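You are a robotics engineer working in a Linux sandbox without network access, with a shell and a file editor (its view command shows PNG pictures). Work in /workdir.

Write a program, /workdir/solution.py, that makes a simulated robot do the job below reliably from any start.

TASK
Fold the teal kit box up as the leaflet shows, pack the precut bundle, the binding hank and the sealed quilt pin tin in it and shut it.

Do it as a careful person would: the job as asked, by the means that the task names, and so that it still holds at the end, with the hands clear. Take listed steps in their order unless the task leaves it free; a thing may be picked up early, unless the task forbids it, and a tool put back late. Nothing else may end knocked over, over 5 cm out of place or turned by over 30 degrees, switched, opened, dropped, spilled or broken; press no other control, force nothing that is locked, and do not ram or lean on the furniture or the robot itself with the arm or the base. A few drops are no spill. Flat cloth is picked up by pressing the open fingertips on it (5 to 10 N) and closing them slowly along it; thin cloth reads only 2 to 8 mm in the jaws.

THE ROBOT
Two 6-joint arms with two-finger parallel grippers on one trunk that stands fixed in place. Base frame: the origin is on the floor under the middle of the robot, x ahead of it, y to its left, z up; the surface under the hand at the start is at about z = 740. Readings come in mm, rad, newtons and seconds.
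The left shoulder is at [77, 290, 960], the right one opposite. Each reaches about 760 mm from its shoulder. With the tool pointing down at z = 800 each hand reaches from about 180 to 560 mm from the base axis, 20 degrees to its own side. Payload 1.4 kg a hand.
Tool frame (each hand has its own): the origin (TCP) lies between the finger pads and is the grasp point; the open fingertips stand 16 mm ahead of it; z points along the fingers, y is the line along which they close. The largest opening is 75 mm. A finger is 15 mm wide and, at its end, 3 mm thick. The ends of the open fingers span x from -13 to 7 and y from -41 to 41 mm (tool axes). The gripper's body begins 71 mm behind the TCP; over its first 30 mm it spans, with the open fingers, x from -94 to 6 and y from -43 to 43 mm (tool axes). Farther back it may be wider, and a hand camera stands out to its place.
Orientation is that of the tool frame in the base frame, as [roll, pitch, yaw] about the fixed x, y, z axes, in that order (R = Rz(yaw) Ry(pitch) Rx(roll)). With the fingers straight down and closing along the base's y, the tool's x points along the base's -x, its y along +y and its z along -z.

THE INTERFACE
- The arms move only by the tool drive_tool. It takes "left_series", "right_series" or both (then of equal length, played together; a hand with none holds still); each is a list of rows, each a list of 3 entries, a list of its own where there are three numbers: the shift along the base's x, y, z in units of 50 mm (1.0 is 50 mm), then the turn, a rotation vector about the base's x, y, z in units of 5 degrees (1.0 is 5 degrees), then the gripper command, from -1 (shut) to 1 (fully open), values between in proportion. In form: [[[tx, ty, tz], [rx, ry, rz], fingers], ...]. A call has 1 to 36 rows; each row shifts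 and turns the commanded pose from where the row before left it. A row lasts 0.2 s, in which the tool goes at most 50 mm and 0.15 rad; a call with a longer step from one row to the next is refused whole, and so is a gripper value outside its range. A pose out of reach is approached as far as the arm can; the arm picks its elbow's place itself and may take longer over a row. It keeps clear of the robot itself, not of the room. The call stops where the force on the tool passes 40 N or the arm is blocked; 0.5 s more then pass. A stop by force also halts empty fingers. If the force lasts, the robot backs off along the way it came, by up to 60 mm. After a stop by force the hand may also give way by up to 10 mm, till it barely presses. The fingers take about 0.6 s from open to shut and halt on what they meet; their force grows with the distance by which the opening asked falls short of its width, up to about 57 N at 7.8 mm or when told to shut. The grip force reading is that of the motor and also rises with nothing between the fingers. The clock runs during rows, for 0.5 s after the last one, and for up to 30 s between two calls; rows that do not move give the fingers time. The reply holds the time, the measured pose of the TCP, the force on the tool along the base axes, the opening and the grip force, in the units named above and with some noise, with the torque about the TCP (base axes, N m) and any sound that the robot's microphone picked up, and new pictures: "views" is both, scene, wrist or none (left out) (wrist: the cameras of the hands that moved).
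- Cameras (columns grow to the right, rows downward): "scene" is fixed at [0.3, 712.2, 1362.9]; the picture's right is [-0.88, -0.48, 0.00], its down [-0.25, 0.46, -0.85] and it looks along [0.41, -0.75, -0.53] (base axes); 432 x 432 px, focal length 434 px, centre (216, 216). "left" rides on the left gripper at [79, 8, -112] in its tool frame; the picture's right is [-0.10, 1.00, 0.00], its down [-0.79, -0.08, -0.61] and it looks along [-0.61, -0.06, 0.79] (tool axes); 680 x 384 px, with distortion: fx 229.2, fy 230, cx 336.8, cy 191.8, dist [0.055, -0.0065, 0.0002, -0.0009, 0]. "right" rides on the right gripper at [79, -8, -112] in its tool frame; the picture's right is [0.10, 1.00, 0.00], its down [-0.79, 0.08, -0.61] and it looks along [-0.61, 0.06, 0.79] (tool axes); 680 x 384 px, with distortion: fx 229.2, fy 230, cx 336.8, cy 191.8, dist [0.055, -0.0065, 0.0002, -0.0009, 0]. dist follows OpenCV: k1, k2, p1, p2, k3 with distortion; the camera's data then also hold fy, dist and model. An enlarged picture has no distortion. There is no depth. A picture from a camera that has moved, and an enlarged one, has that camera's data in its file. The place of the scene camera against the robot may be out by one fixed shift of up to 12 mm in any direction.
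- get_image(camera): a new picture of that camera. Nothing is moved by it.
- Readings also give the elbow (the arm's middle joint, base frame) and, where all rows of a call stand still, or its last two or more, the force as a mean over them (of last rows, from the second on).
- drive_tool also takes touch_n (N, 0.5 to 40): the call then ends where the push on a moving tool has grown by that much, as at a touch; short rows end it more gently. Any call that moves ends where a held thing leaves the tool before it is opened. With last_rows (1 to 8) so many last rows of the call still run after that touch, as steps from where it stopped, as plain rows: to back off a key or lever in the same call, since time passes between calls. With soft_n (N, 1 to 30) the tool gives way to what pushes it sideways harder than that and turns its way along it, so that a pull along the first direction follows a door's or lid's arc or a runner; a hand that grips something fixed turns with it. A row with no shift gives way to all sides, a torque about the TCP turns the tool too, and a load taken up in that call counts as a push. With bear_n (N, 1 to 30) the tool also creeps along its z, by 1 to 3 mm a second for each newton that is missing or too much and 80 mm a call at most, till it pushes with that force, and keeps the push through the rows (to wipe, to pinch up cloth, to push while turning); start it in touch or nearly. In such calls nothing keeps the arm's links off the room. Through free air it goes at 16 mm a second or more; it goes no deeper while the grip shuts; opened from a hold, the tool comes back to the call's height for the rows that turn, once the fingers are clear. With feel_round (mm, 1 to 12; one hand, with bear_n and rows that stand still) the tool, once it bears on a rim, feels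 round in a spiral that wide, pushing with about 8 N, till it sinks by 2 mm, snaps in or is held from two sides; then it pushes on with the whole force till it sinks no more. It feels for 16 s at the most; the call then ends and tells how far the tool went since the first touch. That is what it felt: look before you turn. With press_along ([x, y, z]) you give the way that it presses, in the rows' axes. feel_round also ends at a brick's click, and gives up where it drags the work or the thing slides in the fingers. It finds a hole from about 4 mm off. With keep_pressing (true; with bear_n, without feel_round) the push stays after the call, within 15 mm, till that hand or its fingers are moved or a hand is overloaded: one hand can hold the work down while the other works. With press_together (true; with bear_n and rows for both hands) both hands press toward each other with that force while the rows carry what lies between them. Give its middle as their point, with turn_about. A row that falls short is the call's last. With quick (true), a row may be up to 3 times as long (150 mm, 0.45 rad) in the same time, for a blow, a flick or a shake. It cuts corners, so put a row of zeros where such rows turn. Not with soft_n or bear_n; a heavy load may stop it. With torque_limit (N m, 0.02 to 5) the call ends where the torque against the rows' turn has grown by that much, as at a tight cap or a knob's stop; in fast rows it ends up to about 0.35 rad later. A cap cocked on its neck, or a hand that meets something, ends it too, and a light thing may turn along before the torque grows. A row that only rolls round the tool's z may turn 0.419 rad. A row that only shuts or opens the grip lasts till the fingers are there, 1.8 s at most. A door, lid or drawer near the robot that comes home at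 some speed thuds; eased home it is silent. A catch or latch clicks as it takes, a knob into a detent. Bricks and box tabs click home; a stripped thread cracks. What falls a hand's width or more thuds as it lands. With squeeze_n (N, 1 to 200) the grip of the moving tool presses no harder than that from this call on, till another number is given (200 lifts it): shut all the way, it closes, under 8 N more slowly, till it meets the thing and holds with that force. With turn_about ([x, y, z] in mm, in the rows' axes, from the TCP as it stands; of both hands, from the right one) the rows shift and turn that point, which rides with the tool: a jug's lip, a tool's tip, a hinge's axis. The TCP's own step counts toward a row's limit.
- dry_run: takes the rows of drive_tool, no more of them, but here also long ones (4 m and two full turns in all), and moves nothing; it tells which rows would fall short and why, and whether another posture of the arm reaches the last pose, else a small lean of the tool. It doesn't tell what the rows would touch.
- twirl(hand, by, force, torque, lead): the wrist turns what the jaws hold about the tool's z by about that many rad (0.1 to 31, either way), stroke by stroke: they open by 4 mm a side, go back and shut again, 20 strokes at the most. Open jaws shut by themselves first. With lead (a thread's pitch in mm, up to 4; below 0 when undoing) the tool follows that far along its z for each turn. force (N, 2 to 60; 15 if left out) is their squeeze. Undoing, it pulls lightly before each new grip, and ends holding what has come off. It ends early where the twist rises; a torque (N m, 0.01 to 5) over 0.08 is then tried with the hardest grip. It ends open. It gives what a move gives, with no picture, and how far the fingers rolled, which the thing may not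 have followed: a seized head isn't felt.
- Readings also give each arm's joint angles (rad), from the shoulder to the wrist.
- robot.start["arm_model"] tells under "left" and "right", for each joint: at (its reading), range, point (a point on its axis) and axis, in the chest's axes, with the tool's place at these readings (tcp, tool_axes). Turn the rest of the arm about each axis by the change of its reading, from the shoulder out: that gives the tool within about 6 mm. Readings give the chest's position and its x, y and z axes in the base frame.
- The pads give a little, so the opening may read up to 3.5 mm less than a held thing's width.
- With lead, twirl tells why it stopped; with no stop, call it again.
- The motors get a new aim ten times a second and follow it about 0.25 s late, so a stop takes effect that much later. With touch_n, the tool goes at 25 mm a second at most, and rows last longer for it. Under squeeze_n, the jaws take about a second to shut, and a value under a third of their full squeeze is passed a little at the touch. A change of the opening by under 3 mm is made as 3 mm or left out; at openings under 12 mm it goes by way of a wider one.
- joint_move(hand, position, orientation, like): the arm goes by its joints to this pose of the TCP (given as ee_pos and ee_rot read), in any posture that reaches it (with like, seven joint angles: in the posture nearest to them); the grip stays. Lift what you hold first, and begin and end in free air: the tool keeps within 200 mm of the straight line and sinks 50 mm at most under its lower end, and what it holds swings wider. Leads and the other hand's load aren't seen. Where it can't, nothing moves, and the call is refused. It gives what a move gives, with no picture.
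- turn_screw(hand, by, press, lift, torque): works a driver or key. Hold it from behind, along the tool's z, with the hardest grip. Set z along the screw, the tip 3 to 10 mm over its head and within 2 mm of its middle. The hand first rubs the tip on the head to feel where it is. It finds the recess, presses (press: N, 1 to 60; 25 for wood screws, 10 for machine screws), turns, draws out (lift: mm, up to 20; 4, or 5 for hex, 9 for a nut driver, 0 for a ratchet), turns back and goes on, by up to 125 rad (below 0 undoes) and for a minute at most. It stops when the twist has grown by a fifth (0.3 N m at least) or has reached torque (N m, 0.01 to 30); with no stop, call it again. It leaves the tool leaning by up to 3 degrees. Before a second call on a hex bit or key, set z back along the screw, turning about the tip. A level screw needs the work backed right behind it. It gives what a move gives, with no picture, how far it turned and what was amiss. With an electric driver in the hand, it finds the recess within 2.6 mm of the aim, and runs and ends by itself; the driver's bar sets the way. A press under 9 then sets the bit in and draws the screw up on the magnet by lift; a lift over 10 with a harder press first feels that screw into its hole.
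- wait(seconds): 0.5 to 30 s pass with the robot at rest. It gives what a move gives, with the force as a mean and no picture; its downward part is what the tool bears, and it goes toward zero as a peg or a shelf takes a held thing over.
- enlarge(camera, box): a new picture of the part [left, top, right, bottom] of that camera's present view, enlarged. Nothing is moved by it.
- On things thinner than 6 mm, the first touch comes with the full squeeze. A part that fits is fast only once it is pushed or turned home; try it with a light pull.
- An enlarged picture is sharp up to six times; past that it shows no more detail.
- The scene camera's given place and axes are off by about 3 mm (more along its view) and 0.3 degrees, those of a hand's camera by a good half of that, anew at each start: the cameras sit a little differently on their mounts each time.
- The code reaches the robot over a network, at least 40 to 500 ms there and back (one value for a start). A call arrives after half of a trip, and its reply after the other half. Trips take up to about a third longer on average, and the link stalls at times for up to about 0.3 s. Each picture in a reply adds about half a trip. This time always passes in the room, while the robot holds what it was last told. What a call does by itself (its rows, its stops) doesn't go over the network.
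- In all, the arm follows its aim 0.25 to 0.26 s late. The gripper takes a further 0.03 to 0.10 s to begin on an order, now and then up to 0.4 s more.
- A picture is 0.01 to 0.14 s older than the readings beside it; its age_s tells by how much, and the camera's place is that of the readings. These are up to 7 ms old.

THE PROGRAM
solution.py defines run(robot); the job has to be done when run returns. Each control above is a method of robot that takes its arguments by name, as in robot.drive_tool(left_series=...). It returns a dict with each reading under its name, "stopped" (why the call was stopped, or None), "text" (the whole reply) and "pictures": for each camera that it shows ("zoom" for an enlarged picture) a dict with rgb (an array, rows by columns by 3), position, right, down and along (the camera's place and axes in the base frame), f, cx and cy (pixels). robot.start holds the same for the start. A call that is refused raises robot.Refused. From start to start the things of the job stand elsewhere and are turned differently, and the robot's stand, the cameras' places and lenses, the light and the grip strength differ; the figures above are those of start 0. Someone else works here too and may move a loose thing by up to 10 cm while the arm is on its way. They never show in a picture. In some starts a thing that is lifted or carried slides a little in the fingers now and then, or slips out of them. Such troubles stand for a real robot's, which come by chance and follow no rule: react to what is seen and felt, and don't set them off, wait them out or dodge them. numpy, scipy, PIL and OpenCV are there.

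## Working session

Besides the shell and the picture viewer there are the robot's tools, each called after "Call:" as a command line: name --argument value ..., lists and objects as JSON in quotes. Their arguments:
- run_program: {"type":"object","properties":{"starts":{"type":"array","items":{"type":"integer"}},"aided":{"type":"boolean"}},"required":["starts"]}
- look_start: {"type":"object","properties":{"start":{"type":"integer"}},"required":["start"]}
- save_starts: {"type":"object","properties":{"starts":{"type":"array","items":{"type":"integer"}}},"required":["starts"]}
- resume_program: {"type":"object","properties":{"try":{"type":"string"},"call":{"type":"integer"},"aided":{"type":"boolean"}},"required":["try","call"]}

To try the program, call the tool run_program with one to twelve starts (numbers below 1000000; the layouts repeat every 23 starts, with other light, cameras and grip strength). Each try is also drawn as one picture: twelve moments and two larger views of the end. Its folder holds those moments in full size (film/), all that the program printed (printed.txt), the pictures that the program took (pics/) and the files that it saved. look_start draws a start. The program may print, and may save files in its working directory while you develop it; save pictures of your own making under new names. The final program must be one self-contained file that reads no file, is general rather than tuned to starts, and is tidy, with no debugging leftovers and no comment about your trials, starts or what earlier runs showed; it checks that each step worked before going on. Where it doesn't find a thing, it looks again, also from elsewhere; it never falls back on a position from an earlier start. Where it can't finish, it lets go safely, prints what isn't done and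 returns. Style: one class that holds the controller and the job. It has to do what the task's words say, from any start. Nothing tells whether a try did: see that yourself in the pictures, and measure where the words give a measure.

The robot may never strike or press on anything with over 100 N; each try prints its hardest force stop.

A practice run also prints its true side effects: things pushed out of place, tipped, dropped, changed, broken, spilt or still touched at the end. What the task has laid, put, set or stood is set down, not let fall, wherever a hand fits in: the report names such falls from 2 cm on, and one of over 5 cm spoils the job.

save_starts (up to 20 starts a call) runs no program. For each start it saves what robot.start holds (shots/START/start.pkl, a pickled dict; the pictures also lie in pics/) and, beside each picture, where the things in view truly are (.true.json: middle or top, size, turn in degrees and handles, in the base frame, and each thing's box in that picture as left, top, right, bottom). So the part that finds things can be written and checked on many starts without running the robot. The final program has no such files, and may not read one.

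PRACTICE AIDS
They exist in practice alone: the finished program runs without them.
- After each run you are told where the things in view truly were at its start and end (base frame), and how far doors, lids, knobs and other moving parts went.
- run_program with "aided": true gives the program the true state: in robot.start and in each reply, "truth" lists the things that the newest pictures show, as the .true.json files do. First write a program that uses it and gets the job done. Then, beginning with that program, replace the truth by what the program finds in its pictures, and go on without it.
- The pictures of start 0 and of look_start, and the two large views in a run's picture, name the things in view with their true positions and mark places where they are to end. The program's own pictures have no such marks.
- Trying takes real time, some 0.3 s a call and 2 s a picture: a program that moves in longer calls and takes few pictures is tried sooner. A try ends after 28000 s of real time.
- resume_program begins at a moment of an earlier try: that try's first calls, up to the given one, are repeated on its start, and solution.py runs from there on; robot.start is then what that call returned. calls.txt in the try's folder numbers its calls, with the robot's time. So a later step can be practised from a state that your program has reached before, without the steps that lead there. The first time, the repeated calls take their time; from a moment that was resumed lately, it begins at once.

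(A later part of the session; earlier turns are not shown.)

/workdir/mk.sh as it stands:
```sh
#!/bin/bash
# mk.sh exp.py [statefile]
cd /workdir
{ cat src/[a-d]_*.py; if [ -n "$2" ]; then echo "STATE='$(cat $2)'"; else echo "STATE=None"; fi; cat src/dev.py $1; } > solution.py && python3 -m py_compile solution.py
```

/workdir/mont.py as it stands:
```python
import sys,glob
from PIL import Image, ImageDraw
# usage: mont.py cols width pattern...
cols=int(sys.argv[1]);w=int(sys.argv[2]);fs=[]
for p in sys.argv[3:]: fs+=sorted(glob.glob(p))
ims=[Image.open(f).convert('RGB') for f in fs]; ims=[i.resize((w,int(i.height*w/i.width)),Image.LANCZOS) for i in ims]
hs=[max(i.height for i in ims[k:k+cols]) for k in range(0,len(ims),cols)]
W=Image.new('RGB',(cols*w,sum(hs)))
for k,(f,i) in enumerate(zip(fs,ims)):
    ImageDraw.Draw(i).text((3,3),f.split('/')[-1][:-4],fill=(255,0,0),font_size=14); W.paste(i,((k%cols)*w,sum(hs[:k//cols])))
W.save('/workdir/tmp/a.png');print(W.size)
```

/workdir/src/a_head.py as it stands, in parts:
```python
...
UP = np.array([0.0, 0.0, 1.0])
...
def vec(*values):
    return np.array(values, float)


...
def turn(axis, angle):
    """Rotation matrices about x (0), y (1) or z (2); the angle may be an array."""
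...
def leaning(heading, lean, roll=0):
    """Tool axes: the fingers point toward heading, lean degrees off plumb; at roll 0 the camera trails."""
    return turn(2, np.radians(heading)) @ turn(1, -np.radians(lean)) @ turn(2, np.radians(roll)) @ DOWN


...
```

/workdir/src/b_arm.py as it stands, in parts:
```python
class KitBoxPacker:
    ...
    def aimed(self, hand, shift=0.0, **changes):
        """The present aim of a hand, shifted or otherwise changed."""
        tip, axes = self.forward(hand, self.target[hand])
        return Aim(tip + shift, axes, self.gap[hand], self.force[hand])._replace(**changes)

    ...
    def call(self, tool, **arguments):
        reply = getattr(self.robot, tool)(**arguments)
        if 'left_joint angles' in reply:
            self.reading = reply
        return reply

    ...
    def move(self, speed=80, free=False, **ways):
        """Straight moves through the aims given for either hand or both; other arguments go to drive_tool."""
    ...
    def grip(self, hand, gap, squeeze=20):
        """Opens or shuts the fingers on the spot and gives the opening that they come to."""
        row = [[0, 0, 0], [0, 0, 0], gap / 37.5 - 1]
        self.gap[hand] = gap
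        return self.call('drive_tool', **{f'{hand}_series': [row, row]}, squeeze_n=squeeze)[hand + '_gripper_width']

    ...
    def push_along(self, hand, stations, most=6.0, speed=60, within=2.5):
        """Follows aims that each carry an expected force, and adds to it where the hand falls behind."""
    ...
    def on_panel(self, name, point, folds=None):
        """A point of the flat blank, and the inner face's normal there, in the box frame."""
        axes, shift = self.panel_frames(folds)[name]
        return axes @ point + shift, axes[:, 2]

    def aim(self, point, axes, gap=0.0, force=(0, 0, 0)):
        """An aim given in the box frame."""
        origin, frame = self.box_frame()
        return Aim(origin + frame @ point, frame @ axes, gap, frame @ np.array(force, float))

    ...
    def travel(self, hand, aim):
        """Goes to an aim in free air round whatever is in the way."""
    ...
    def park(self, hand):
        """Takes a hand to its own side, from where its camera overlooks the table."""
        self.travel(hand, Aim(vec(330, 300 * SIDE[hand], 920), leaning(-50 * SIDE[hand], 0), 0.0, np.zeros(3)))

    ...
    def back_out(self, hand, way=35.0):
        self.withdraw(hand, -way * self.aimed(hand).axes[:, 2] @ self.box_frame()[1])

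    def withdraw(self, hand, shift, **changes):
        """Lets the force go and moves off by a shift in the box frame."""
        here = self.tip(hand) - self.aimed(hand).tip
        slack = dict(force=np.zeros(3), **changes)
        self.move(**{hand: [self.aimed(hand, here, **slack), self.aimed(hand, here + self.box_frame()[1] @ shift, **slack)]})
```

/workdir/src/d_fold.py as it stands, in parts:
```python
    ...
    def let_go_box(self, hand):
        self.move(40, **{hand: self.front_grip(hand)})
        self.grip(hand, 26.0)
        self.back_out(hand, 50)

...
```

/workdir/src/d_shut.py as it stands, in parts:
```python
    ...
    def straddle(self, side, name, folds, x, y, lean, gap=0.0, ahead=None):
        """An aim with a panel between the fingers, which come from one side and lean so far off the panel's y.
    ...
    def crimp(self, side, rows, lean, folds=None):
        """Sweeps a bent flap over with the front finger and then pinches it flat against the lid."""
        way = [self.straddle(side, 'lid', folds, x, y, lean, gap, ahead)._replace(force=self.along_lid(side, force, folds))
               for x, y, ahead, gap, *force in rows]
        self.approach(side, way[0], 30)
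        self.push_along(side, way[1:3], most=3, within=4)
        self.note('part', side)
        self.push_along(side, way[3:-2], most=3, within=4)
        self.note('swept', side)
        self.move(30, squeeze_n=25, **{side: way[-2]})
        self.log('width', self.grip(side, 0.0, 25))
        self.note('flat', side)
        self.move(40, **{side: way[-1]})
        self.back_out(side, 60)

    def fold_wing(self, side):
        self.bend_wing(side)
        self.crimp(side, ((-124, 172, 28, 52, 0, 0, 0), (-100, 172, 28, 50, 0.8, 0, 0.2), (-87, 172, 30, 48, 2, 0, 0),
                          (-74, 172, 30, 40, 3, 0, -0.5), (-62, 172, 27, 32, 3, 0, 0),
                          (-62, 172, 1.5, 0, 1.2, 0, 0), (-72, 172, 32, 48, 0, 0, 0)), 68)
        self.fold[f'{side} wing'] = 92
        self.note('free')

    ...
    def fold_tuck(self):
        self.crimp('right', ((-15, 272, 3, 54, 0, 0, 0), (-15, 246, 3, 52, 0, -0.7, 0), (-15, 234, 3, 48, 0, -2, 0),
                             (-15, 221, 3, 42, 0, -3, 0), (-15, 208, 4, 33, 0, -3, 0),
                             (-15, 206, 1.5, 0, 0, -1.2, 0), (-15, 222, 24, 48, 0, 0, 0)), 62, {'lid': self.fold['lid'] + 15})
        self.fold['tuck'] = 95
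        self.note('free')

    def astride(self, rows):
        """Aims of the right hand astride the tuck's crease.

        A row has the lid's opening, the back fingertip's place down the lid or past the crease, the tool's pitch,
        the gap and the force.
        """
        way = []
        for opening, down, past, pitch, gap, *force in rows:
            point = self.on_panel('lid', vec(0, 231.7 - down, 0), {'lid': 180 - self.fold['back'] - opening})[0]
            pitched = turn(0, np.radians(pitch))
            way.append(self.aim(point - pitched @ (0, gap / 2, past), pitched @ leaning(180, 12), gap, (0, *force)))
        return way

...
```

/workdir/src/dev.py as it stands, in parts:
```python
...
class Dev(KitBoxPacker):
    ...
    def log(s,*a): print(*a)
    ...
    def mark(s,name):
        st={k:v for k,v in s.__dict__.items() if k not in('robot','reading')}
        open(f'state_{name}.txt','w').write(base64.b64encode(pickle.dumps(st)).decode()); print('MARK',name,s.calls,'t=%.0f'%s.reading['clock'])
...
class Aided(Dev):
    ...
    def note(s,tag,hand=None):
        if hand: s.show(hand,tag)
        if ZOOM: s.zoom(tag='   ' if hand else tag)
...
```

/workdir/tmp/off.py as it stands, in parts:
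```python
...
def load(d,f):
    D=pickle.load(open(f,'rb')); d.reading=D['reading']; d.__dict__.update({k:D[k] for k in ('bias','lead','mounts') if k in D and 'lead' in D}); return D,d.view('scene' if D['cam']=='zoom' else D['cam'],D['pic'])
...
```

```bash
cd /workdir && python3 - <<'E'
s=open('src/d_shut.py').read()
i=s.index('    def astride')
s=s[:i]+'''    def carrying(self, opening, spread=0.0, lean=33.0, force=0.0):
        """The aim of the right hand with the tuck's crease between its fingers, the tuck spread off the lid."""
        apex, pitch = self.on_panel('lid', vec(15, 231.7, 1.5), {'lid': 180 - self.fold['back'] - opening})[0], 90 - opening - spread / 2
        pitched, half = turn(0, np.radians(pitch)), np.radians(spread / 2)
        return self.aim(apex - 26 * np.cos(half) * pitched[:, 2], pitched @ leaning(180, lean),
                        spread and 5 + 52 * np.sin(half), -force * UP)

    def on_lid(self, opening, above=0.0, force=0.0):
        point = self.on_panel('lid', vec(-50, 208, -above), {'lid': 180 - self.fold['back'] - opening})[0]
        return self.aim(point, leaning(0, 38), 0.0, -force * UP)

    def shut_lid(self):
        self.move(40, squeeze_n=16, right=[self.carrying(85, 0, 48, 1), self.carrying(79, 0, 33, 1)])
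        self.log('width', self.reading['right_gripper_width'])
        self.note('pivot', 'right')
        self.fold.update(lid=101 - self.fold['back'], tuck=172)
        self.let_go_box('left')
        self.travel('left', self.aim(vec(-185, -30, 140), leaning(0, 38)))
        self.move(50, squeeze_n=30, right=[self.carrying(opening, force=force) for opening, force in ((66, 1.5), (54, 2), (44, 2.7))])
        self.note('c44', 'right')
        self.mark('c44')
        self.move(30, right=self.carrying(40, 34, force=3))
        self.note('c40', 'right')
        self.push_along('right', [self.carrying(opening, 34, force=force) for opening, force in ((30, 3.4), (21, 3.7), (14, 4))], most=3, speed=40)
        self.note('c14', 'right')
        self.call('get_image', camera='left')
        self.fold.update(lid=166 - self.fold['back'], tuck=146)
        self.travel('left', self.on_lid(14, 30))
        self.move(30, left=[self.on_lid(14, 4), self.on_lid(14, 0, 4)])
        self.note('held', 'left')
        self.mark('held')
        with suppress(Setback):
            self.move(30, right=self.carrying(14, 50))
        self.move(40, right=self.aimed('right', -25 * self.aimed('right').axes[:, 2] + 12 * UP, gap=44))
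        self.back_out('right', 40)
        self.note('out', 'left')
        for opening, force in ((6, 5), (0, 6), (-1, 10), (-2, 16)):
            self.move(20, left=self.on_lid(opening, 0, force))
            self.note('press', 'left')
        self.withdraw('left', (0, 0, 110))
        self.note('free')
        self.call('get_image', camera='left')
'''
s=s.replace('''        self.move(30, squeeze_n=25, **{side: way[-2]})
        self.log('width', self.grip(side, 0.0, 25))
        self.note('flat', side)
        self.move(40, **{side: way[-1]})
        self.back_out(side, 60)
''','''        self.move(30, squeeze_n=25, **{side: way[-1]})
        self.log('width', self.grip(side, 0.0, 25))
        self.note('flat', side)
''').replace('way[3:-2], most=3','way[3:-1], most=3')
s=s.replace('''(-62, 172, 27, 32, 3, 0, 0),
                          (-62, 172, 1.5, 0, 1.2, 0, 0), (-72, 172, 32, 48, 0, 0, 0)), 68)
''','''(-62, 172, 27, 32, 3, 0, 0), (-62, 172, 1.5, 0, 1.2, 0, 0)), 68)
        self.move(40, **{side: self.straddle(side, 'lid', None, -72, 172, 68, 48, 32)})
        self.back_out(side, 60)
''')
s=s.replace('''(-15, 206, 1.5, 0, 0, -1.2, 0), (-15, 222, 24, 48, 0, 0, 0)), 62, {'lid': self.fold['lid'] + 15})
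        self.fold['tuck'] = 95
        self.note('free')
''','''(-15, 206, 1.5, 0, 0, -1.2, 0)), 62, {'lid': self.fold['lid'] + 15})
''')
open('src/d_shut.py','w').write(s)
E
cat > src/e1.py <<'E'
def run(robot):
    global TRACE; TRACE=False
    d=Aided(robot); d.fold.update(d.tfold)
    d.fold_tuck(); d.mark('flat')
    d.shut_lid(); d.mark('shut')
E
./mk.sh src/e1.py runs/061_start19/state_t1.txt && python3 dry.py | tail -20
```

```text
width 74.9
mark flat
width 74.9
mark c44
mark held
mark shut
dry ok
```

Call:
resume_program --try "061_start19" --call 545 --aided true

```text
start 19: the program ran to its end; ended at 953 s after 52 calls; force stops 0; side effects: none; picture: runs/065_start19/film.png
truly, at the start (base frame, mm): teal kit box middle [463.0, -45.0, 741.0], turned -81.0 degrees; precut bundle middle [567.0, -341.0, 749.0], turned 65.0 degrees; teal kit box inside top [466.0, -44.0, 743.0], turned -81.0 degrees; binding hank middle [555.0, 411.0, 748.0], turned -178.0 degrees; sealed quilt pin tin middle [630.0, -224.0, 748.0], turned -167.0 degrees; teal kit box left front ear middle [357.0, 61.0, 741.0], turned to -0.0 degrees (shut 90.0, open 0.0); teal kit box left wall top middle [437.0, 113.0, 741.0], turned to 0.0 degrees (shut 90.0, open 0.0); teal kit box left inner wall middle [432.0, 144.0, 741.0], turned to 0.0 degrees (shut 90.0, open 0.0); teal kit box left outer wall middle [442.0, 81.0, 741.0], turned to -0.0 degrees (shut 90.0, open 0.0); teal kit box right front ear middle [396.0, -178.0, 741.0], turned to -0.0 degrees (shut 90.0, open 0.0); teal kit box front wall middle [376.0, -59.0, 741.0], turned to 0.0 degrees (shut 90.0, open 0.0); teal kit box left back ear middle [529.0, 88.0, 741.0], turned to 0.0 degrees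 (shut 90.0, open 0.0); teal kit box right outer wall middle [483.0, -171.0, 741.0], turned to -0.0 degrees (shut 90.0, open 0.0); teal kit box right wall top middle [488.0, -203.0, 741.0], turned to 0.0 degrees (shut 90.0, open 0.0); teal kit box right inner wall middle [493.0, -234.0, 741.0], turned to 0.0 degrees (shut 90.0, open 0.0); teal kit box back wall middle [550.0, -31.0, 741.0], turned to -0.0 degrees (shut 90.0, open 0.0)
truly, at the end (base frame, mm): teal kit box middle [424.0, -7.0, 741.0], turned -88.0 degrees; precut bundle middle [567.0, -341.0, 749.0], turned 65.0 degrees; binding hank middle [555.0, 411.0, 748.0], turned -178.0 degrees; sealed quilt pin tin middle [630.0, -224.0, 748.0], turned -167.0 degrees; teal kit box tuck flap middle [376.0, -8.0, 837.0], turned to 103.4 degrees (shut 90.0, open 0.0); teal kit box right lid wing middle [423.0, -92.0, 813.0], turned to 93.6 degrees (shut 90.0, open 0.0); teal kit box left lid wing middle [418.0, 79.0, 813.0], turned to 92.7 degrees (shut 90.0, open 0.0); teal kit box lid middle [433.0, -6.0, 830.0], turned to 56.4 degrees (shut 90.0, open 0.0); teal kit box front wall middle [364.0, -9.0, 770.0], turned to 89.4 degrees (shut 90.0, open 0.0); teal kit box right wall top middle [427.0, -102.0, 800.0], turned to 88.0 degrees (shut 90.0, open 0.0); teal kit box left wall top middle [421.0, 89.0, 800.0], turned to 80.0 degrees (shut 90.0, open 0.0); teal kit box right front ear middle [393.0, -103.0, 769.0], turned to 89.5 degrees (shut 90.0, open 0.0); teal kit box right inner wall middle [426.0, -98.0, 771.0], turned to 91.3 degrees (shut 90.0, open 0.0); teal kit box right outer wall middle [427.0, -105.0, 771.0], turned to 89.5 degrees (shut 90.0, open 0.0); teal kit box left inner wall middle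 [421.0, 85.0, 772.0], turned to 99.2 degrees (shut 90.0, open 0.0); teal kit box left outer wall middle [420.0, 92.0, 771.0], turned to 89.6 degrees (shut 90.0, open 0.0)
truly, parts that move: teal kit box left front ear turns from 90 (shut) to 0 (open) degrees: -0 at the start, -0 to -0 on the way, -0 at the end; teal kit box left wall top turns from 90 (shut) to 0 (open) degrees: 0 at the start, 0 to 80 on the way, 80 at the end; teal kit box left inner wall turns from 90 (shut) to 0 (open) degrees: 0 at the start, 0 to 99.2 on the way, 99.2 at the end; teal kit box left outer wall turns from 90 (shut) to 0 (open) degrees: -0 at the start, -0 to 89.6 on the way, 89.6 at the end; teal kit box right front ear turns from 90 (shut) to 0 (open) degrees: -0 at the start, -0 to 89.5 on the way, 89.5 at the end; teal kit box front wall turns from 90 (shut) to 0 (open) degrees: 0 at the start, 0 to 89.7 on the way, 89.4 at the end; teal kit box left back ear turns from 90 (shut) to 0 (open) degrees: 0 at the start, 0 to 89.5 on the way, 89.5 at the end; teal kit box right outer wall turns from 90 (shut) to 0 (open) degrees: -0 at the start, -0 to 89.5 on the way, 89.5 at the end
part r p=[ 16.1  75.4 176.6] err=[ 1.6 -0.3 -0.2] F=[-0.   0.  -2.2] w=49.7
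    [421.  -2. -91.]  front=89 back=91 lid=-15 tuck=108 lfe=90? lbe=90 lw=93 lo=90 lt=80 li=99 rfe=90? rbe=90? rw=94 ro=90? rt=88 ri=91?
swept r p=[ 15.2  72.  150.5] err=[ 2.6  3.3 -0.2] F=[ 0.   0.1 -3.5] w=32.9
    [421.  -2. -91.]  lid=-16 tuck=148
width 5.9
flat r p=[ 14.8  51.9 149.3] err=[-0.2 -2.8  0.9] F=[ 0.   0.  -1.2] w=5.9
    [421.  -2. -91.]  lid=0 tuck=172
MARK flat 560 t=909
width 5.9
pivot r p=[ 12.1  35.8 148.3] err=[-2.9 -5.3  1.8] F=[ 0.  0. -1.] w=5.9
    [421.  -1. -91.] 1 front=90 lid=10
  >> ["left hand out of reach, approached as far as the arm can: row 1 (row 1: the arm can't take that pose from this posture; short by 0.0 mm and 0.052 rad)"]
resync left [-19.4 -15.8  35.1 -36.3 -20.1 -33.1]
c44 r p=[ 15.6  -8.7 117.9] err=[ 0.6 -3.1 -3.2] F=[ 0.   0.  -2.7] w=5.9
    [422.  -3. -90.]  lid=47
MARK c44 570 t=926
c40 r p=[ 13.1 -12.3 113.7] err=[-1.9  3.9  1.3] F=[ 0.  0. -3.] w=20.6
    [419.  -1. -90.]  lid=45 tuck=150
c14 r p=[ 18.7 -31.3  74.1] err=[ 0.2  1.4 -0.4] F=[ 0.   0.  -1.3] w=20.6
    [425.  -7. -90.]  lid=76 tuck=144
held l p=[-55.  -34.9  78.4] err=[-5.1 -5.2 -4.8] F=[ 0.  0. -4.] w=0.0
    [423.  -8. -90.]  lid=81 tuck=143
MARK held 582 t=938
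out l p=[-56.4 -35.   77. ] err=[-6.4 -5.2 -6.1] F=[ 0.  0. -4.] w=0.0
    [424.  -6. -89.]  tuck=103
press l p=[-56.1 -36.8  64.2] err=[-6.1 -4.6 -6.4] F=[ 0.  0. -5.] w=0.0
    [424.  -6. -89.]  lid=90
press l p=[-56.2 -36.2  60.7] err=[-6.3 -3.4 -0.5] F=[ 0.  0. -6.] w=0.0
    [424.  -6. -89.]  lid=92
press l p=[-57.4 -36.8  59.8] err=[-7.4 -4.   0.2] F=[  0.   0. -10.] w=0.0
    [424.  -6. -89.]  back=91
press l p=[-58.1 -37.1  59. ] err=[-8.1 -4.3  1. ] F=[  0.   0. -16.] w=0.0
    [424.  -6. -89.]  
free [424.  -7. -88.]  lid=56
MARK shut 597 t=952
```

```bash
cd /workdir; ls runs/065_start19/*.png | tail -16; python3 - <<'E'
import pickle,glob
p=pickle.load(open(sorted(glob.glob('runs/065_start19/p*.pkl'))[-1],'rb'))
for k,v in p['T'].items():
    if k in('lid','tuck flap','teal kit box','left lid wing','inside','front wall'): print(v)
print(p['T'].keys())
E
python3 mont.py 4 380 $(ls runs/065_start19/p*.png | tail -12)
```

```text
runs/065_start19/p120_zoom.png
runs/065_start19/p121_zoom.png
runs/065_start19/p122_zoom.png
runs/065_start19/p123_zoom.png
runs/065_start19/p124_zoom.png
runs/065_start19/p125_zoom.png
runs/065_start19/p126_zoom.png
runs/065_start19/p127_left.png
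runs/065_start19/p128_zoom.png
runs/065_start19/p129_zoom.png
runs/065_start19/p130_zoom.png
runs/065_start19/p131_zoom.png
runs/065_start19/p132_zoom.png
runs/065_start19/p133_zoom.png
runs/065_start19/p134_zoom.png
runs/065_start19/p135_left.png
{'name': 'teal kit box', 'centre': [424.0, -7.0, 741.0], 'size': [196.0, 118.0, 3.0], 'yaw': -88.0, 'tilt': 0, 'foot_top_z': [740.0, 743.0]}
{'name': 'teal kit box inside', 'top': [428.0, -6.0, 743.0], 'size': [152.0, 91.0], 'yaw': -88.0}
{'name': 'teal kit box front wall', 'centre': [364.0, -9.0, 770.0], 'moves': 'turns', 'axis': [-0.03, 1.0, 0.0], 'pivot': [365.0, -8.0, 741.0], 'now': 89.4, 'shut_open': [90.0, 0.0]}
{'name': 'teal kit box lid', 'centre': [433.0, -6.0, 830.0], 'moves': 'turns', 'axis': [0.03, -1.0, 0.0], 'pivot': [481.0, -5.0, 799.0], 'now': 56.4, 'shut_open': [90.0, 0.0]}
{'name': 'teal kit box left lid wing', 'centre': [418.0, 79.0, 813.0], 'handles': [[397.0, 78.0, 803.0]], 'moves': 'turns', 'axis': [-0.84, -0.03, 0.54], 'pivot': [431.0, 81.0, 829.0], 'now': 92.7, 'shut_open': [90.0, 0.0]}
{'name': 'teal kit box tuck flap', 'centre': [376.0, -8.0, 837.0], 'handles': [[370.0, -8.0, 820.0]], 'moves': 'turns', 'axis': [0.03, -1.0, 0.0], 'pivot': [384.0, -8.0, 861.0], 'now': 103.4, 'shut_open': [90.0, 0.0]}
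dict_keys(['teal kit box', 'precut bundle', 'inside', 'binding hank', 'sealed quilt pin tin', 'left front ear', 'left wall top', 'left inner wall', 'left outer wall', 'right front ear', 'front wall', 'left back ear', 'right outer wall', 'right wall top', 'right inner wall', 'back wall', 'right back ear', 'folded t-shirt', 'lid', 'left lid wing', 'right lid wing', 'tuck flap'])
(1520, 1140)
```

View /workdir/tmp/a.png

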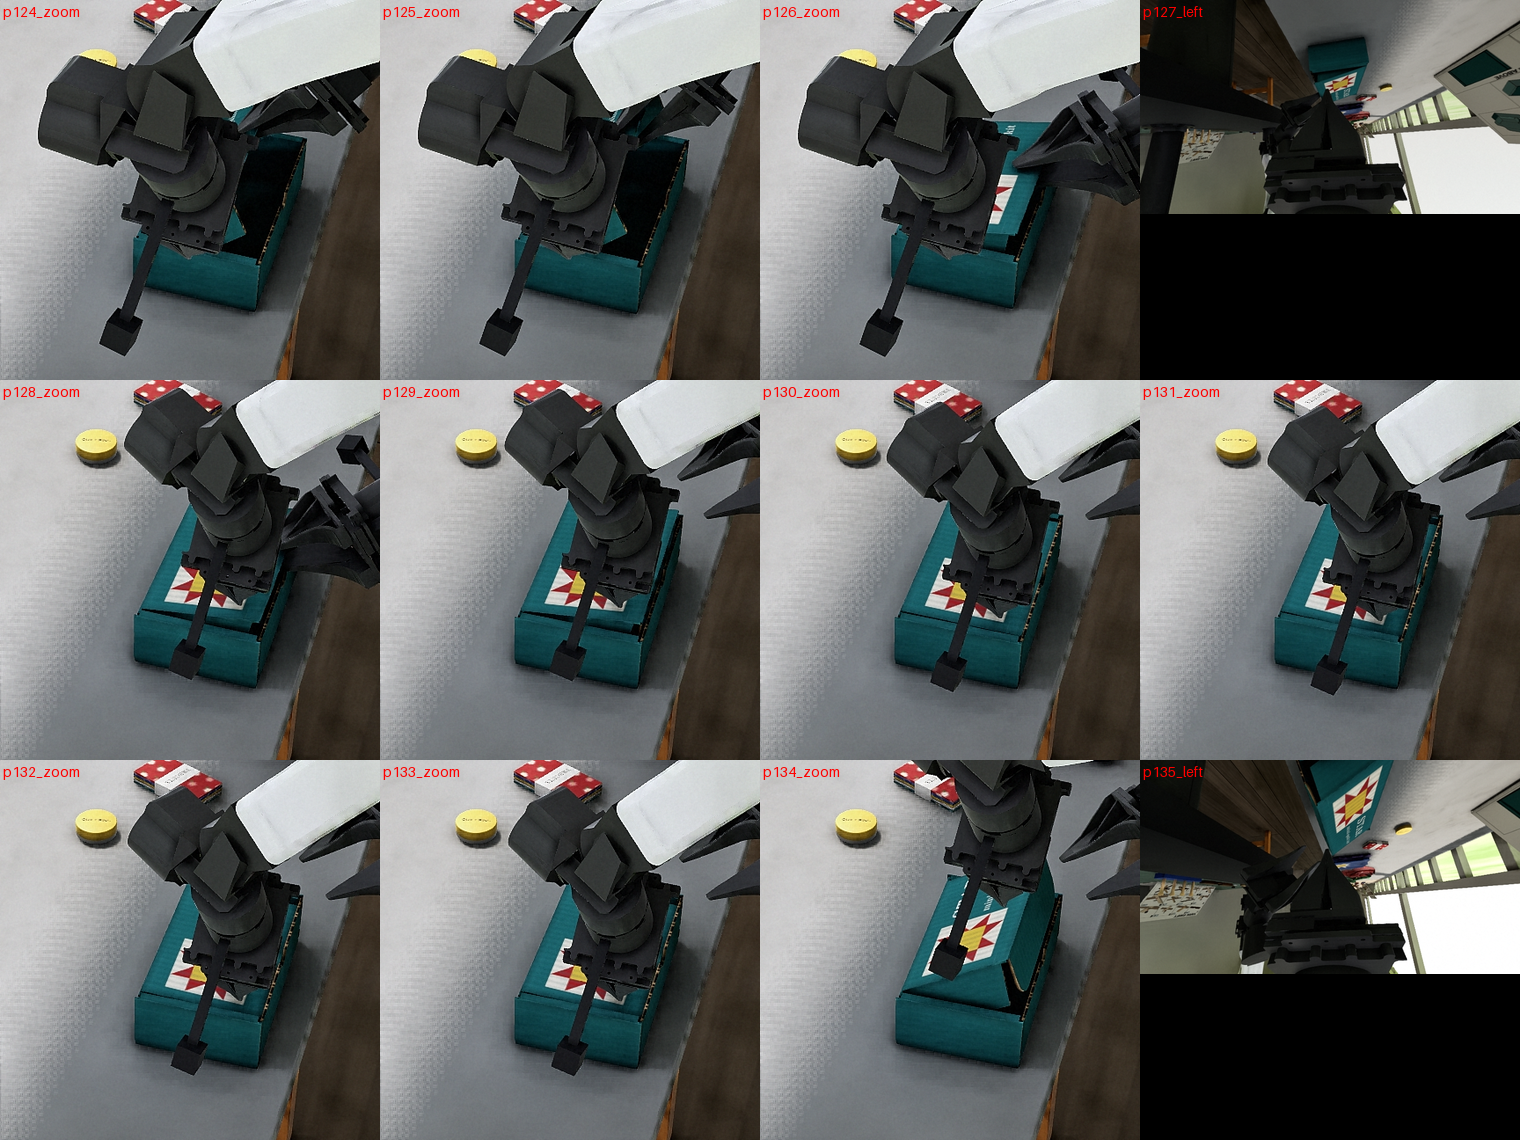

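```bash
cd /workdir && cat > src/e1.py <<'E'
def run(robot):
    global TRACE; TRACE=False
    self=d=Aided(robot); d.fold.update(d.tfold)
    with suppress(Setback):
        self.move(30, right=self.carrying(14, 50))
    self.move(40, right=self.aimed('right', -25 * self.aimed('right').axes[:, 2] + 12 * UP, gap=44))
    self.back_out('right', 40)
    d.park('right')
    def press(f):
        with suppress(Setback): self.move(20, left=[self.on_lid(0, 0, 5), self.on_lid(-2, 0, f)])
    def free(tag):
        self.move(15, left=[self.on_lid(0,0,3),self.on_lid(20,0,1),self.on_lid(40,0,0)])
        d.note(tag,'left')
    press(28); d.note('hard','left'); print(d.reading['left_contact_force'])
    free('after hard')
    self.move(20, left=self.on_lid(18,0,2))
    press(7)
    for i in range(4): d.call('wait',seconds=30)
    d.note('long','left')
    free('after long')
    d.withdraw('left',(0,0,40)); d.note('free')
    d.call('wait',seconds=30); d.note('later')
E
./mk.sh src/e1.py runs/065_start19/state_held.txt && python3 dry.py | tail -3
```

```text
[0.3, -0.7, -1.2]
dry ok
```

Call:
resume_program --try "065_start19" --call 582 --aided true

```text
start 19: the program ran to its end; ended at 1124 s after 21 calls; force stops 0; side effects: none; picture: runs/066_start19/film.png
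truly, at the start (base frame, mm): teal kit box middle [463.0, -45.0, 741.0], turned -81.0 degrees; precut bundle middle [567.0, -341.0, 749.0], turned 65.0 degrees; teal kit box inside top [466.0, -44.0, 743.0], turned -81.0 degrees; binding hank middle [555.0, 411.0, 748.0], turned -178.0 degrees; sealed quilt pin tin middle [630.0, -224.0, 748.0], turned -167.0 degrees; teal kit box left front ear middle [357.0, 61.0, 741.0], turned to -0.0 degrees (shut 90.0, open 0.0); teal kit box left wall top middle [437.0, 113.0, 741.0], turned to 0.0 degrees (shut 90.0, open 0.0); teal kit box left inner wall middle [432.0, 144.0, 741.0], turned to 0.0 degrees (shut 90.0, open 0.0); teal kit box left outer wall middle [442.0, 81.0, 741.0], turned to -0.0 degrees (shut 90.0, open 0.0); teal kit box right front ear middle [396.0, -178.0, 741.0], turned to -0.0 degrees (shut 90.0, open 0.0); teal kit box front wall middle [376.0, -59.0, 741.0], turned to 0.0 degrees (shut 90.0, open 0.0); teal kit box left back ear middle [529.0, 88.0, 741.0], turned to 0.0 degrees (shut 90.0, open 0.0); teal kit box right outer wall middle [483.0, -171.0, 741.0], turned to -0.0 degrees (shut 90.0, open 0.0); teal kit box right wall top middle [488.0, -203.0, 741.0], turned to 0.0 degrees (shut 90.0, open 0.0); teal kit box right inner wall middle [493.0, -234.0, 741.0], turned to 0.0 degrees (shut 90.0, open 0.0); teal kit box back wall middle [550.0, -31.0, 741.0], turned to -0.0 degrees (shut 90.0, open 0.0)
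truly, at the end (base frame, mm): teal kit box middle [420.0, -4.0, 741.0], turned -88.0 degrees; precut bundle middle [567.0, -341.0, 749.0], turned 65.0 degrees; binding hank middle [555.0, 411.0, 748.0], turned -178.0 degrees; sealed quilt pin tin middle [630.0, -224.0, 748.0], turned -167.0 degrees; teal kit box lid middle [425.0, -4.0, 822.0], turned to 65.8 degrees (shut 90.0, open 0.0); teal kit box left lid wing middle [413.0, 82.0, 803.0], turned to 92.7 degrees (shut 90.0, open 0.0); teal kit box left wall top middle [417.0, 91.0, 800.0], turned to 80.0 degrees (shut 90.0, open 0.0); teal kit box tuck flap middle [368.0, -6.0, 819.0], turned to 103.3 degrees (shut 90.0, open 0.0); teal kit box left inner wall middle [417.0, 87.0, 772.0], turned to 99.2 degrees (shut 90.0, open 0.0); teal kit box left outer wall middle [417.0, 94.0, 771.0], turned to 89.6 degrees (shut 90.0, open 0.0); teal kit box back wall middle [478.0, -2.0, 771.0], turned to 91.3 degrees (shut 90.0, open 0.0); teal kit box front wall middle [361.0, -6.0, 770.0], turned to 89.5 degrees (shut 90.0, open 0.0); teal kit box right lid wing middle [418.0, -90.0, 803.0], turned to 93.6 degrees (shut 90.0, open 0.0); teal kit box right wall top middle [423.0, -99.0, 800.0], turned to 88.0 degrees (shut 90.0, open 0.0); teal kit box right inner wall middle [422.0, -95.0, 771.0], turned to 91.3 degrees (shut 90.0, open 0.0); teal kit box right outer wall middle [423.0, -103.0, 771.0], turned to 89.5 degrees (shut 90.0, open 0.0)
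truly, parts that move: teal kit box left front ear turns from 90 (shut) to 0 (open) degrees: -0 at the start, -0 to -0 on the way, -0 at the end; teal kit box left wall top turns from 90 (shut) to 0 (open) degrees: 0 at the start, 0 to 80 on the way, 80 at the end; teal kit box left inner wall turns from 90 (shut) to 0 (open) degrees: 0 at the start, 0 to 99.2 on the way, 99.2 at the end; teal kit box left outer wall turns from 90 (shut) to 0 (open) degrees: -0 at the start, -0 to 89.6 on the way, 89.6 at the end; teal kit box right front ear turns from 90 (shut) to 0 (open) degrees: -0 at the start, -0 to -0 on the way, -0 at the end; teal kit box front wall turns from 90 (shut) to 0 (open) degrees: 0 at the start, 0 to 89.7 on the way, 89.5 at the end; teal kit box left back ear turns from 90 (shut) to 0 (open) degrees: 0 at the start, 0 to 89.5 on the way, 89.5 at the end; teal kit box right outer wall turns from 90 (shut) to 0 (open) degrees: -0 at the start, -0 to 89.5 on the way, 89.5 at the end
hard l p=[-60.8 -41.1  55.5] err=[-10.9  -7.9  -2.5] F=[  0.   0. -28.] w=0.0
    [423.  -6. -89.]  front=89 back=91 lid=92 tuck=103 lfe=90? lbe=90 lw=93 lo=90 lt=80 li=99 rfe=90? rbe=90? rw=94 ro=90? rt=88 ri=91?
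[-1.6, 1.2, 24.2]
after hard l p=[-49.2 -10.1 120.6] err=[0.8 0.8 1.4] F=[0. 0. 0.] w=0.0
    [423.  -6. -89.]  lid=56
long l p=[-52.4 -33.3  60.2] err=[-2.4 -0.2  2.2] F=[ 0.  0. -7.] w=0.0
    [420.  -4. -89.]  lid=92
after long l p=[-49.5  -9.9 121.3] err=[0.5 1.  2.1] F=[0. 0. 0.] w=0.0
    [420.  -4. -88.]  lid=66
free [420.  -4. -88.]  
later [420.  -4. -88.]
```

```bash
cd /workdir; cat > src/e1.py <<'E'
def run(robot):
    global TRACE; TRACE=False
    self=d=Aided(robot); d.fold.update(d.tfold)
    with suppress(Setback):
        self.move(30, right=self.carrying(14, 50))
    self.move(40, right=self.aimed('right', -25 * self.aimed('right').axes[:, 2] + 12 * UP, gap=44))
    self.back_out('right', 40)
    def press(f):
        with suppress(Setback): self.move(20, left=[self.on_lid(0, 0, 5), self.on_lid(-2, 0, f)])
    def free(tag):
        self.move(15, left=[self.on_lid(0,0,3),self.on_lid(20,0,1),self.on_lid(40,0,0)])
        d.note(tag)
        self.move(20, left=self.on_lid(18,0,2))
    for n in (1,3,8,16):
        press(7); t=time.time()
        for i in range(n): d.call('wait',seconds=30)
        print(n*30,'real',time.time()-t)
        free('after')
E
./mk.sh src/e1.py runs/065_start19/state_held.txt && python3 dry.py | tail -1
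```

```text
dry ok
```

Call:
resume_program --try "065_start19" --call 582 --aided true

```text
start 19: the program ran to its end; ended at 1842 s after 47 calls; force stops 0; side effects: none; picture: runs/067_start19/film.png
truly, at the start (base frame, mm): teal kit box middle [463.0, -45.0, 741.0], turned -81.0 degrees; precut bundle middle [567.0, -341.0, 749.0], turned 65.0 degrees; teal kit box inside top [466.0, -44.0, 743.0], turned -81.0 degrees; binding hank middle [555.0, 411.0, 748.0], turned -178.0 degrees; sealed quilt pin tin middle [630.0, -224.0, 748.0], turned -167.0 degrees; teal kit box left front ear middle [357.0, 61.0, 741.0], turned to -0.0 degrees (shut 90.0, open 0.0); teal kit box left wall top middle [437.0, 113.0, 741.0], turned to 0.0 degrees (shut 90.0, open 0.0); teal kit box left inner wall middle [432.0, 144.0, 741.0], turned to 0.0 degrees (shut 90.0, open 0.0); teal kit box left outer wall middle [442.0, 81.0, 741.0], turned to -0.0 degrees (shut 90.0, open 0.0); teal kit box right front ear middle [396.0, -178.0, 741.0], turned to -0.0 degrees (shut 90.0, open 0.0); teal kit box front wall middle [376.0, -59.0, 741.0], turned to 0.0 degrees (shut 90.0, open 0.0); teal kit box left back ear middle [529.0, 88.0, 741.0], turned to 0.0 degrees (shut 90.0, open 0.0); teal kit box right outer wall middle [483.0, -171.0, 741.0], turned to -0.0 degrees (shut 90.0, open 0.0); teal kit box right wall top middle [488.0, -203.0, 741.0], turned to 0.0 degrees (shut 90.0, open 0.0); teal kit box right inner wall middle [493.0, -234.0, 741.0], turned to 0.0 degrees (shut 90.0, open 0.0); teal kit box back wall middle [550.0, -31.0, 741.0], turned to -0.0 degrees (shut 90.0, open 0.0)
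truly, at the end (base frame, mm): teal kit box middle [420.0, -6.0, 741.0], turned -88.0 degrees; precut bundle middle [567.0, -341.0, 749.0], turned 65.0 degrees; binding hank middle [555.0, 411.0, 748.0], turned -178.0 degrees; sealed quilt pin tin middle [630.0, -224.0, 748.0], turned -167.0 degrees; teal kit box left wall top middle [417.0, 89.0, 800.0], turned to 80.1 degrees (shut 90.0, open 0.0); teal kit box left lid wing middle [417.0, 80.0, 776.0], turned to 92.6 degrees (shut 90.0, open 0.0); teal kit box left inner wall middle [417.0, 85.0, 772.0], turned to 99.1 degrees (shut 90.0, open 0.0); teal kit box left outer wall middle [416.0, 92.0, 771.0], turned to 89.6 degrees (shut 90.0, open 0.0); teal kit box lid middle [421.0, -6.0, 797.0], turned to 91.1 degrees (shut 90.0, open 0.0); teal kit box tuck flap middle [370.0, -8.0, 770.0], turned to 103.1 degrees (shut 90.0, open 0.0); teal kit box front wall middle [361.0, -8.0, 770.0], turned to 89.6 degrees (shut 90.0, open 0.0); teal kit box right wall top middle [424.0, -101.0, 800.0], turned to 87.7 degrees (shut 90.0, open 0.0); teal kit box back wall middle [479.0, -4.0, 771.0], turned to 91.3 degrees (shut 90.0, open 0.0); teal kit box right front ear middle [391.0, -102.0, 769.0], turned to 89.5 degrees (shut 90.0, open 0.0); teal kit box right inner wall middle [424.0, -97.0, 771.0], turned to 91.6 degrees (shut 90.0, open 0.0); teal kit box right outer wall middle [424.0, -104.0, 771.0], turned to 89.5 degrees (shut 90.0, open 0.0)
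truly, parts that move: teal kit box left front ear turns from 90 (shut) to 0 (open) degrees: -0 at the start, -0 to -0 on the way, -0 at the end; teal kit box left wall top turns from 90 (shut) to 0 (open) degrees: 0 at the start, 0 to 80.1 on the way, 80.1 at the end; teal kit box left inner wall turns from 90 (shut) to 0 (open) degrees: 0 at the start, 0 to 99.2 on the way, 99.1 at the end; teal kit box left outer wall turns from 90 (shut) to 0 (open) degrees: -0 at the start, -0 to 89.6 on the way, 89.6 at the end; teal kit box right front ear turns from 90 (shut) to 0 (open) degrees: -0 at the start, -0 to 89.5 on the way, 89.5 at the end; teal kit box front wall turns from 90 (shut) to 0 (open) degrees: 0 at the start, 0 to 89.7 on the way, 89.6 at the end; teal kit box left back ear turns from 90 (shut) to 0 (open) degrees: 0 at the start, 0 to 0 on the way, 0 at the end; teal kit box right outer wall turns from 90 (shut) to 0 (open) degrees: -0 at the start, -0 to 89.5 on the way, 89.5 at the end
30 real 44.6626615524292
after [424.  -7. -89.]  front=89 back=91 lid=57 tuck=103 lfe=90? lbe=90? lw=93 lo=90 lt=80 li=99 rfe=90 rbe=90? rw=94 ro=90? rt=88 ri=91?
90 real 131.2408344745636
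after [421.  -4. -88.]  
240 real 344.86884450912476
after [419.  -3. -88.]  lid=91
480 real 683.3723199367523
after [420.  -6. -88.]
```

```bash
cd /workdir && python3 - <<'E'
import pickle,glob
for f in sorted(glob.glob('runs/067_start19/p*.pkl'))+sorted(glob.glob('runs/066_start19/p*.pkl'))+sorted(glob.glob('runs/065_start19/p13*.pkl')):
    p=pickle.load(open(f,'rb')); t=p['tfold']; print(f[5:],p['reading']['clock'],{k:t[k] for k in('lid','tuck','back','front','left wing','right wing','left top','left inner')}, [n[13:] for n in p['seen'] if 'lid' in n or 'tuck' in n])
E
tail -50 runs/067_start19/calls.txt | cut -c1-150 | grep -v wait; python3 mont.py 4 400 runs/067_start19/p*.png
```

```text
067_start19/p129_zoom.pkl 981.2 {'lid': 57.2, 'tuck': 103.4, 'back': 91.2, 'front': 89.4, 'left wing': 92.7, 'right wing': 93.6, 'left top': 80.0, 'left inner': 99.2} ['left lid wing', 'tuck flap', 'lid', 'right lid wing']
067_start19/p130_zoom.pkl 1083.6 {'lid': 57.2, 'tuck': 103.4, 'back': 91.2, 'front': 89.5, 'left wing': 92.7, 'right wing': 93.6, 'left top': 80.0, 'left inner': 99.2} ['left lid wing', 'tuck flap', 'lid', 'right lid wing']
067_start19/p131_zoom.pkl 1339.1 {'lid': 91.0, 'tuck': 103.2, 'back': 91.3, 'front': 89.6, 'left wing': 92.7, 'right wing': 93.5, 'left top': 80.0, 'left inner': 99.1} ['left lid wing', 'lid', 'tuck flap', 'right lid wing']
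067_start19/p132_zoom.pkl 1839.6 {'lid': 91.1, 'tuck': 103.1, 'back': 91.3, 'front': 89.6, 'left wing': 92.6, 'right wing': 93.4, 'left top': 80.1, 'left inner': 99.1} ['left lid wing', 'lid', 'tuck flap', 'right lid wing']
066_start19/p129_zoom.pkl 951.4 {'lid': 91.5, 'tuck': 103.2, 'back': 91.4, 'front': 89.4, 'left wing': 92.7, 'right wing': 93.6, 'left top': 80.0, 'left inner': 99.2} ['left lid wing', 'lid', 'tuck flap', 'right lid wing']
066_start19/p130_zoom.pkl 958.1 {'lid': 56.0, 'tuck': 103.4, 'back': 91.2, 'front': 89.4, 'left wing': 92.7, 'right wing': 93.6, 'left top': 80.0, 'left inner': 99.2} ['left lid wing', 'lid', 'tuck flap', 'right lid wing']
066_start19/p131_zoom.pkl 1085.6 {'lid': 91.5, 'tuck': 103.2, 'back': 91.4, 'front': 89.5, 'left wing': 92.7, 'right wing': 93.6, 'left top': 80.0, 'left inner': 99.2} ['left lid wing', 'lid', 'tuck flap', 'right lid wing']
066_start19/p132_zoom.pkl 1091.3 {'lid': 65.8, 'tuck': 103.3, 'back': 91.3, 'front': 89.5, 'left wing': 92.7, 'right wing': 93.6, 'left top': 80.0, 'left inner': 99.2} ['left lid wing', 'lid', 'tuck flap', 'right lid wing']
066_start19/p133_zoom.pkl 1093.0 {'lid': 65.8, 'tuck': 103.3, 'back': 91.3, 'front': 89.5, 'left wing': 92.7, 'right wing': 93.6, 'left top': 80.0, 'left inner': 99.2} ['lid', 'left lid wing', 'tuck flap', 'right lid wing']
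066_start19/p134_zoom.pkl 1123.9 {'lid': 65.8, 'tuck': 103.3, 'back': 91.3, 'front': 89.5, 'left wing': 92.7, 'right wing': 93.6, 'left top': 80.0, 'left inner': 99.2} ['lid', 'left lid wing', 'tuck flap', 'right lid wing']
065_start19/p130_zoom.pkl 944.8 {'lid': 89.5, 'tuck': 103.2, 'back': 91.3, 'front': 89.4, 'left wing': 92.7, 'right wing': 93.6, 'left top': 80.0, 'left inner': 99.2} ['left lid wing', 'lid', 'tuck flap', 'right lid wing']
065_start19/p131_zoom.pkl 946.3 {'lid': 91.5, 'tuck': 103.2, 'back': 91.3, 'front': 89.4, 'left wing': 92.7, 'right wing': 93.6, 'left top': 80.0, 'left inner': 99.2} ['left lid wing', 'lid', 'tuck flap', 'right lid wing']
065_start19/p132_zoom.pkl 947.6 {'lid': 91.5, 'tuck': 103.2, 'back': 91.4, 'front': 89.4, 'left wing': 92.7, 'right wing': 93.6, 'left top': 80.0, 'left inner': 99.2} ['left lid wing', 'lid', 'tuck flap', 'right lid wing']
065_start19/p133_zoom.pkl 948.9 {'lid': 91.5, 'tuck': 103.2, 'back': 91.4, 'front': 89.4, 'left wing': 92.7, 'right wing': 93.6, 'left top': 80.0, 'left inner': 99.2} ['left lid wing', 'lid', 'tuck flap', 'right lid wing']
065_start19/p134_zoom.pkl 952.5 {'lid': 56.4, 'tuck': 103.4, 'back': 91.4, 'front': 89.4, 'left wing': 92.7, 'right wing': 93.6, 'left top': 80.0, 'left inner': 99.2} ['tuck flap', 'right lid wing', 'left lid wing', 'lid']
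065_start19/p135_left.pkl 952.5 {'lid': 56.4, 'tuck': 103.4, 'back': 91.4, 'front': 89.4, 'left wing': 92.7, 'right wing': 93.6, 'left top': 80.0, 'left inner': 99.2} ['tuck flap', 'right lid wing', 'left lid wing', 'lid']
580 936.2 s drive_tool
581 938.2 s drive_tool
582 938.4 s enlarge
583 939.8 s drive_tool
584 941.5 s drive_tool
585 942.9 s drive_tool
586 945.1 s drive_tool
588 981.2 s drive_tool
589 981.3 s enlarge
590 983.9 s drive_tool
591 986.3 s drive_tool
595 1083.6 s drive_tool
596 1083.7 s enlarge
597 1086.3 s drive_tool
598 1088.7 s drive_tool
607 1339.1 s drive_tool
608 1339.2 s enlarge
609 1341.8 s drive_tool
610 1344.2 s drive_tool
627 1839.6 s drive_tool
628 1839.8 s enlarge
629 1842.3 s drive_tool
(1600, 400)
```

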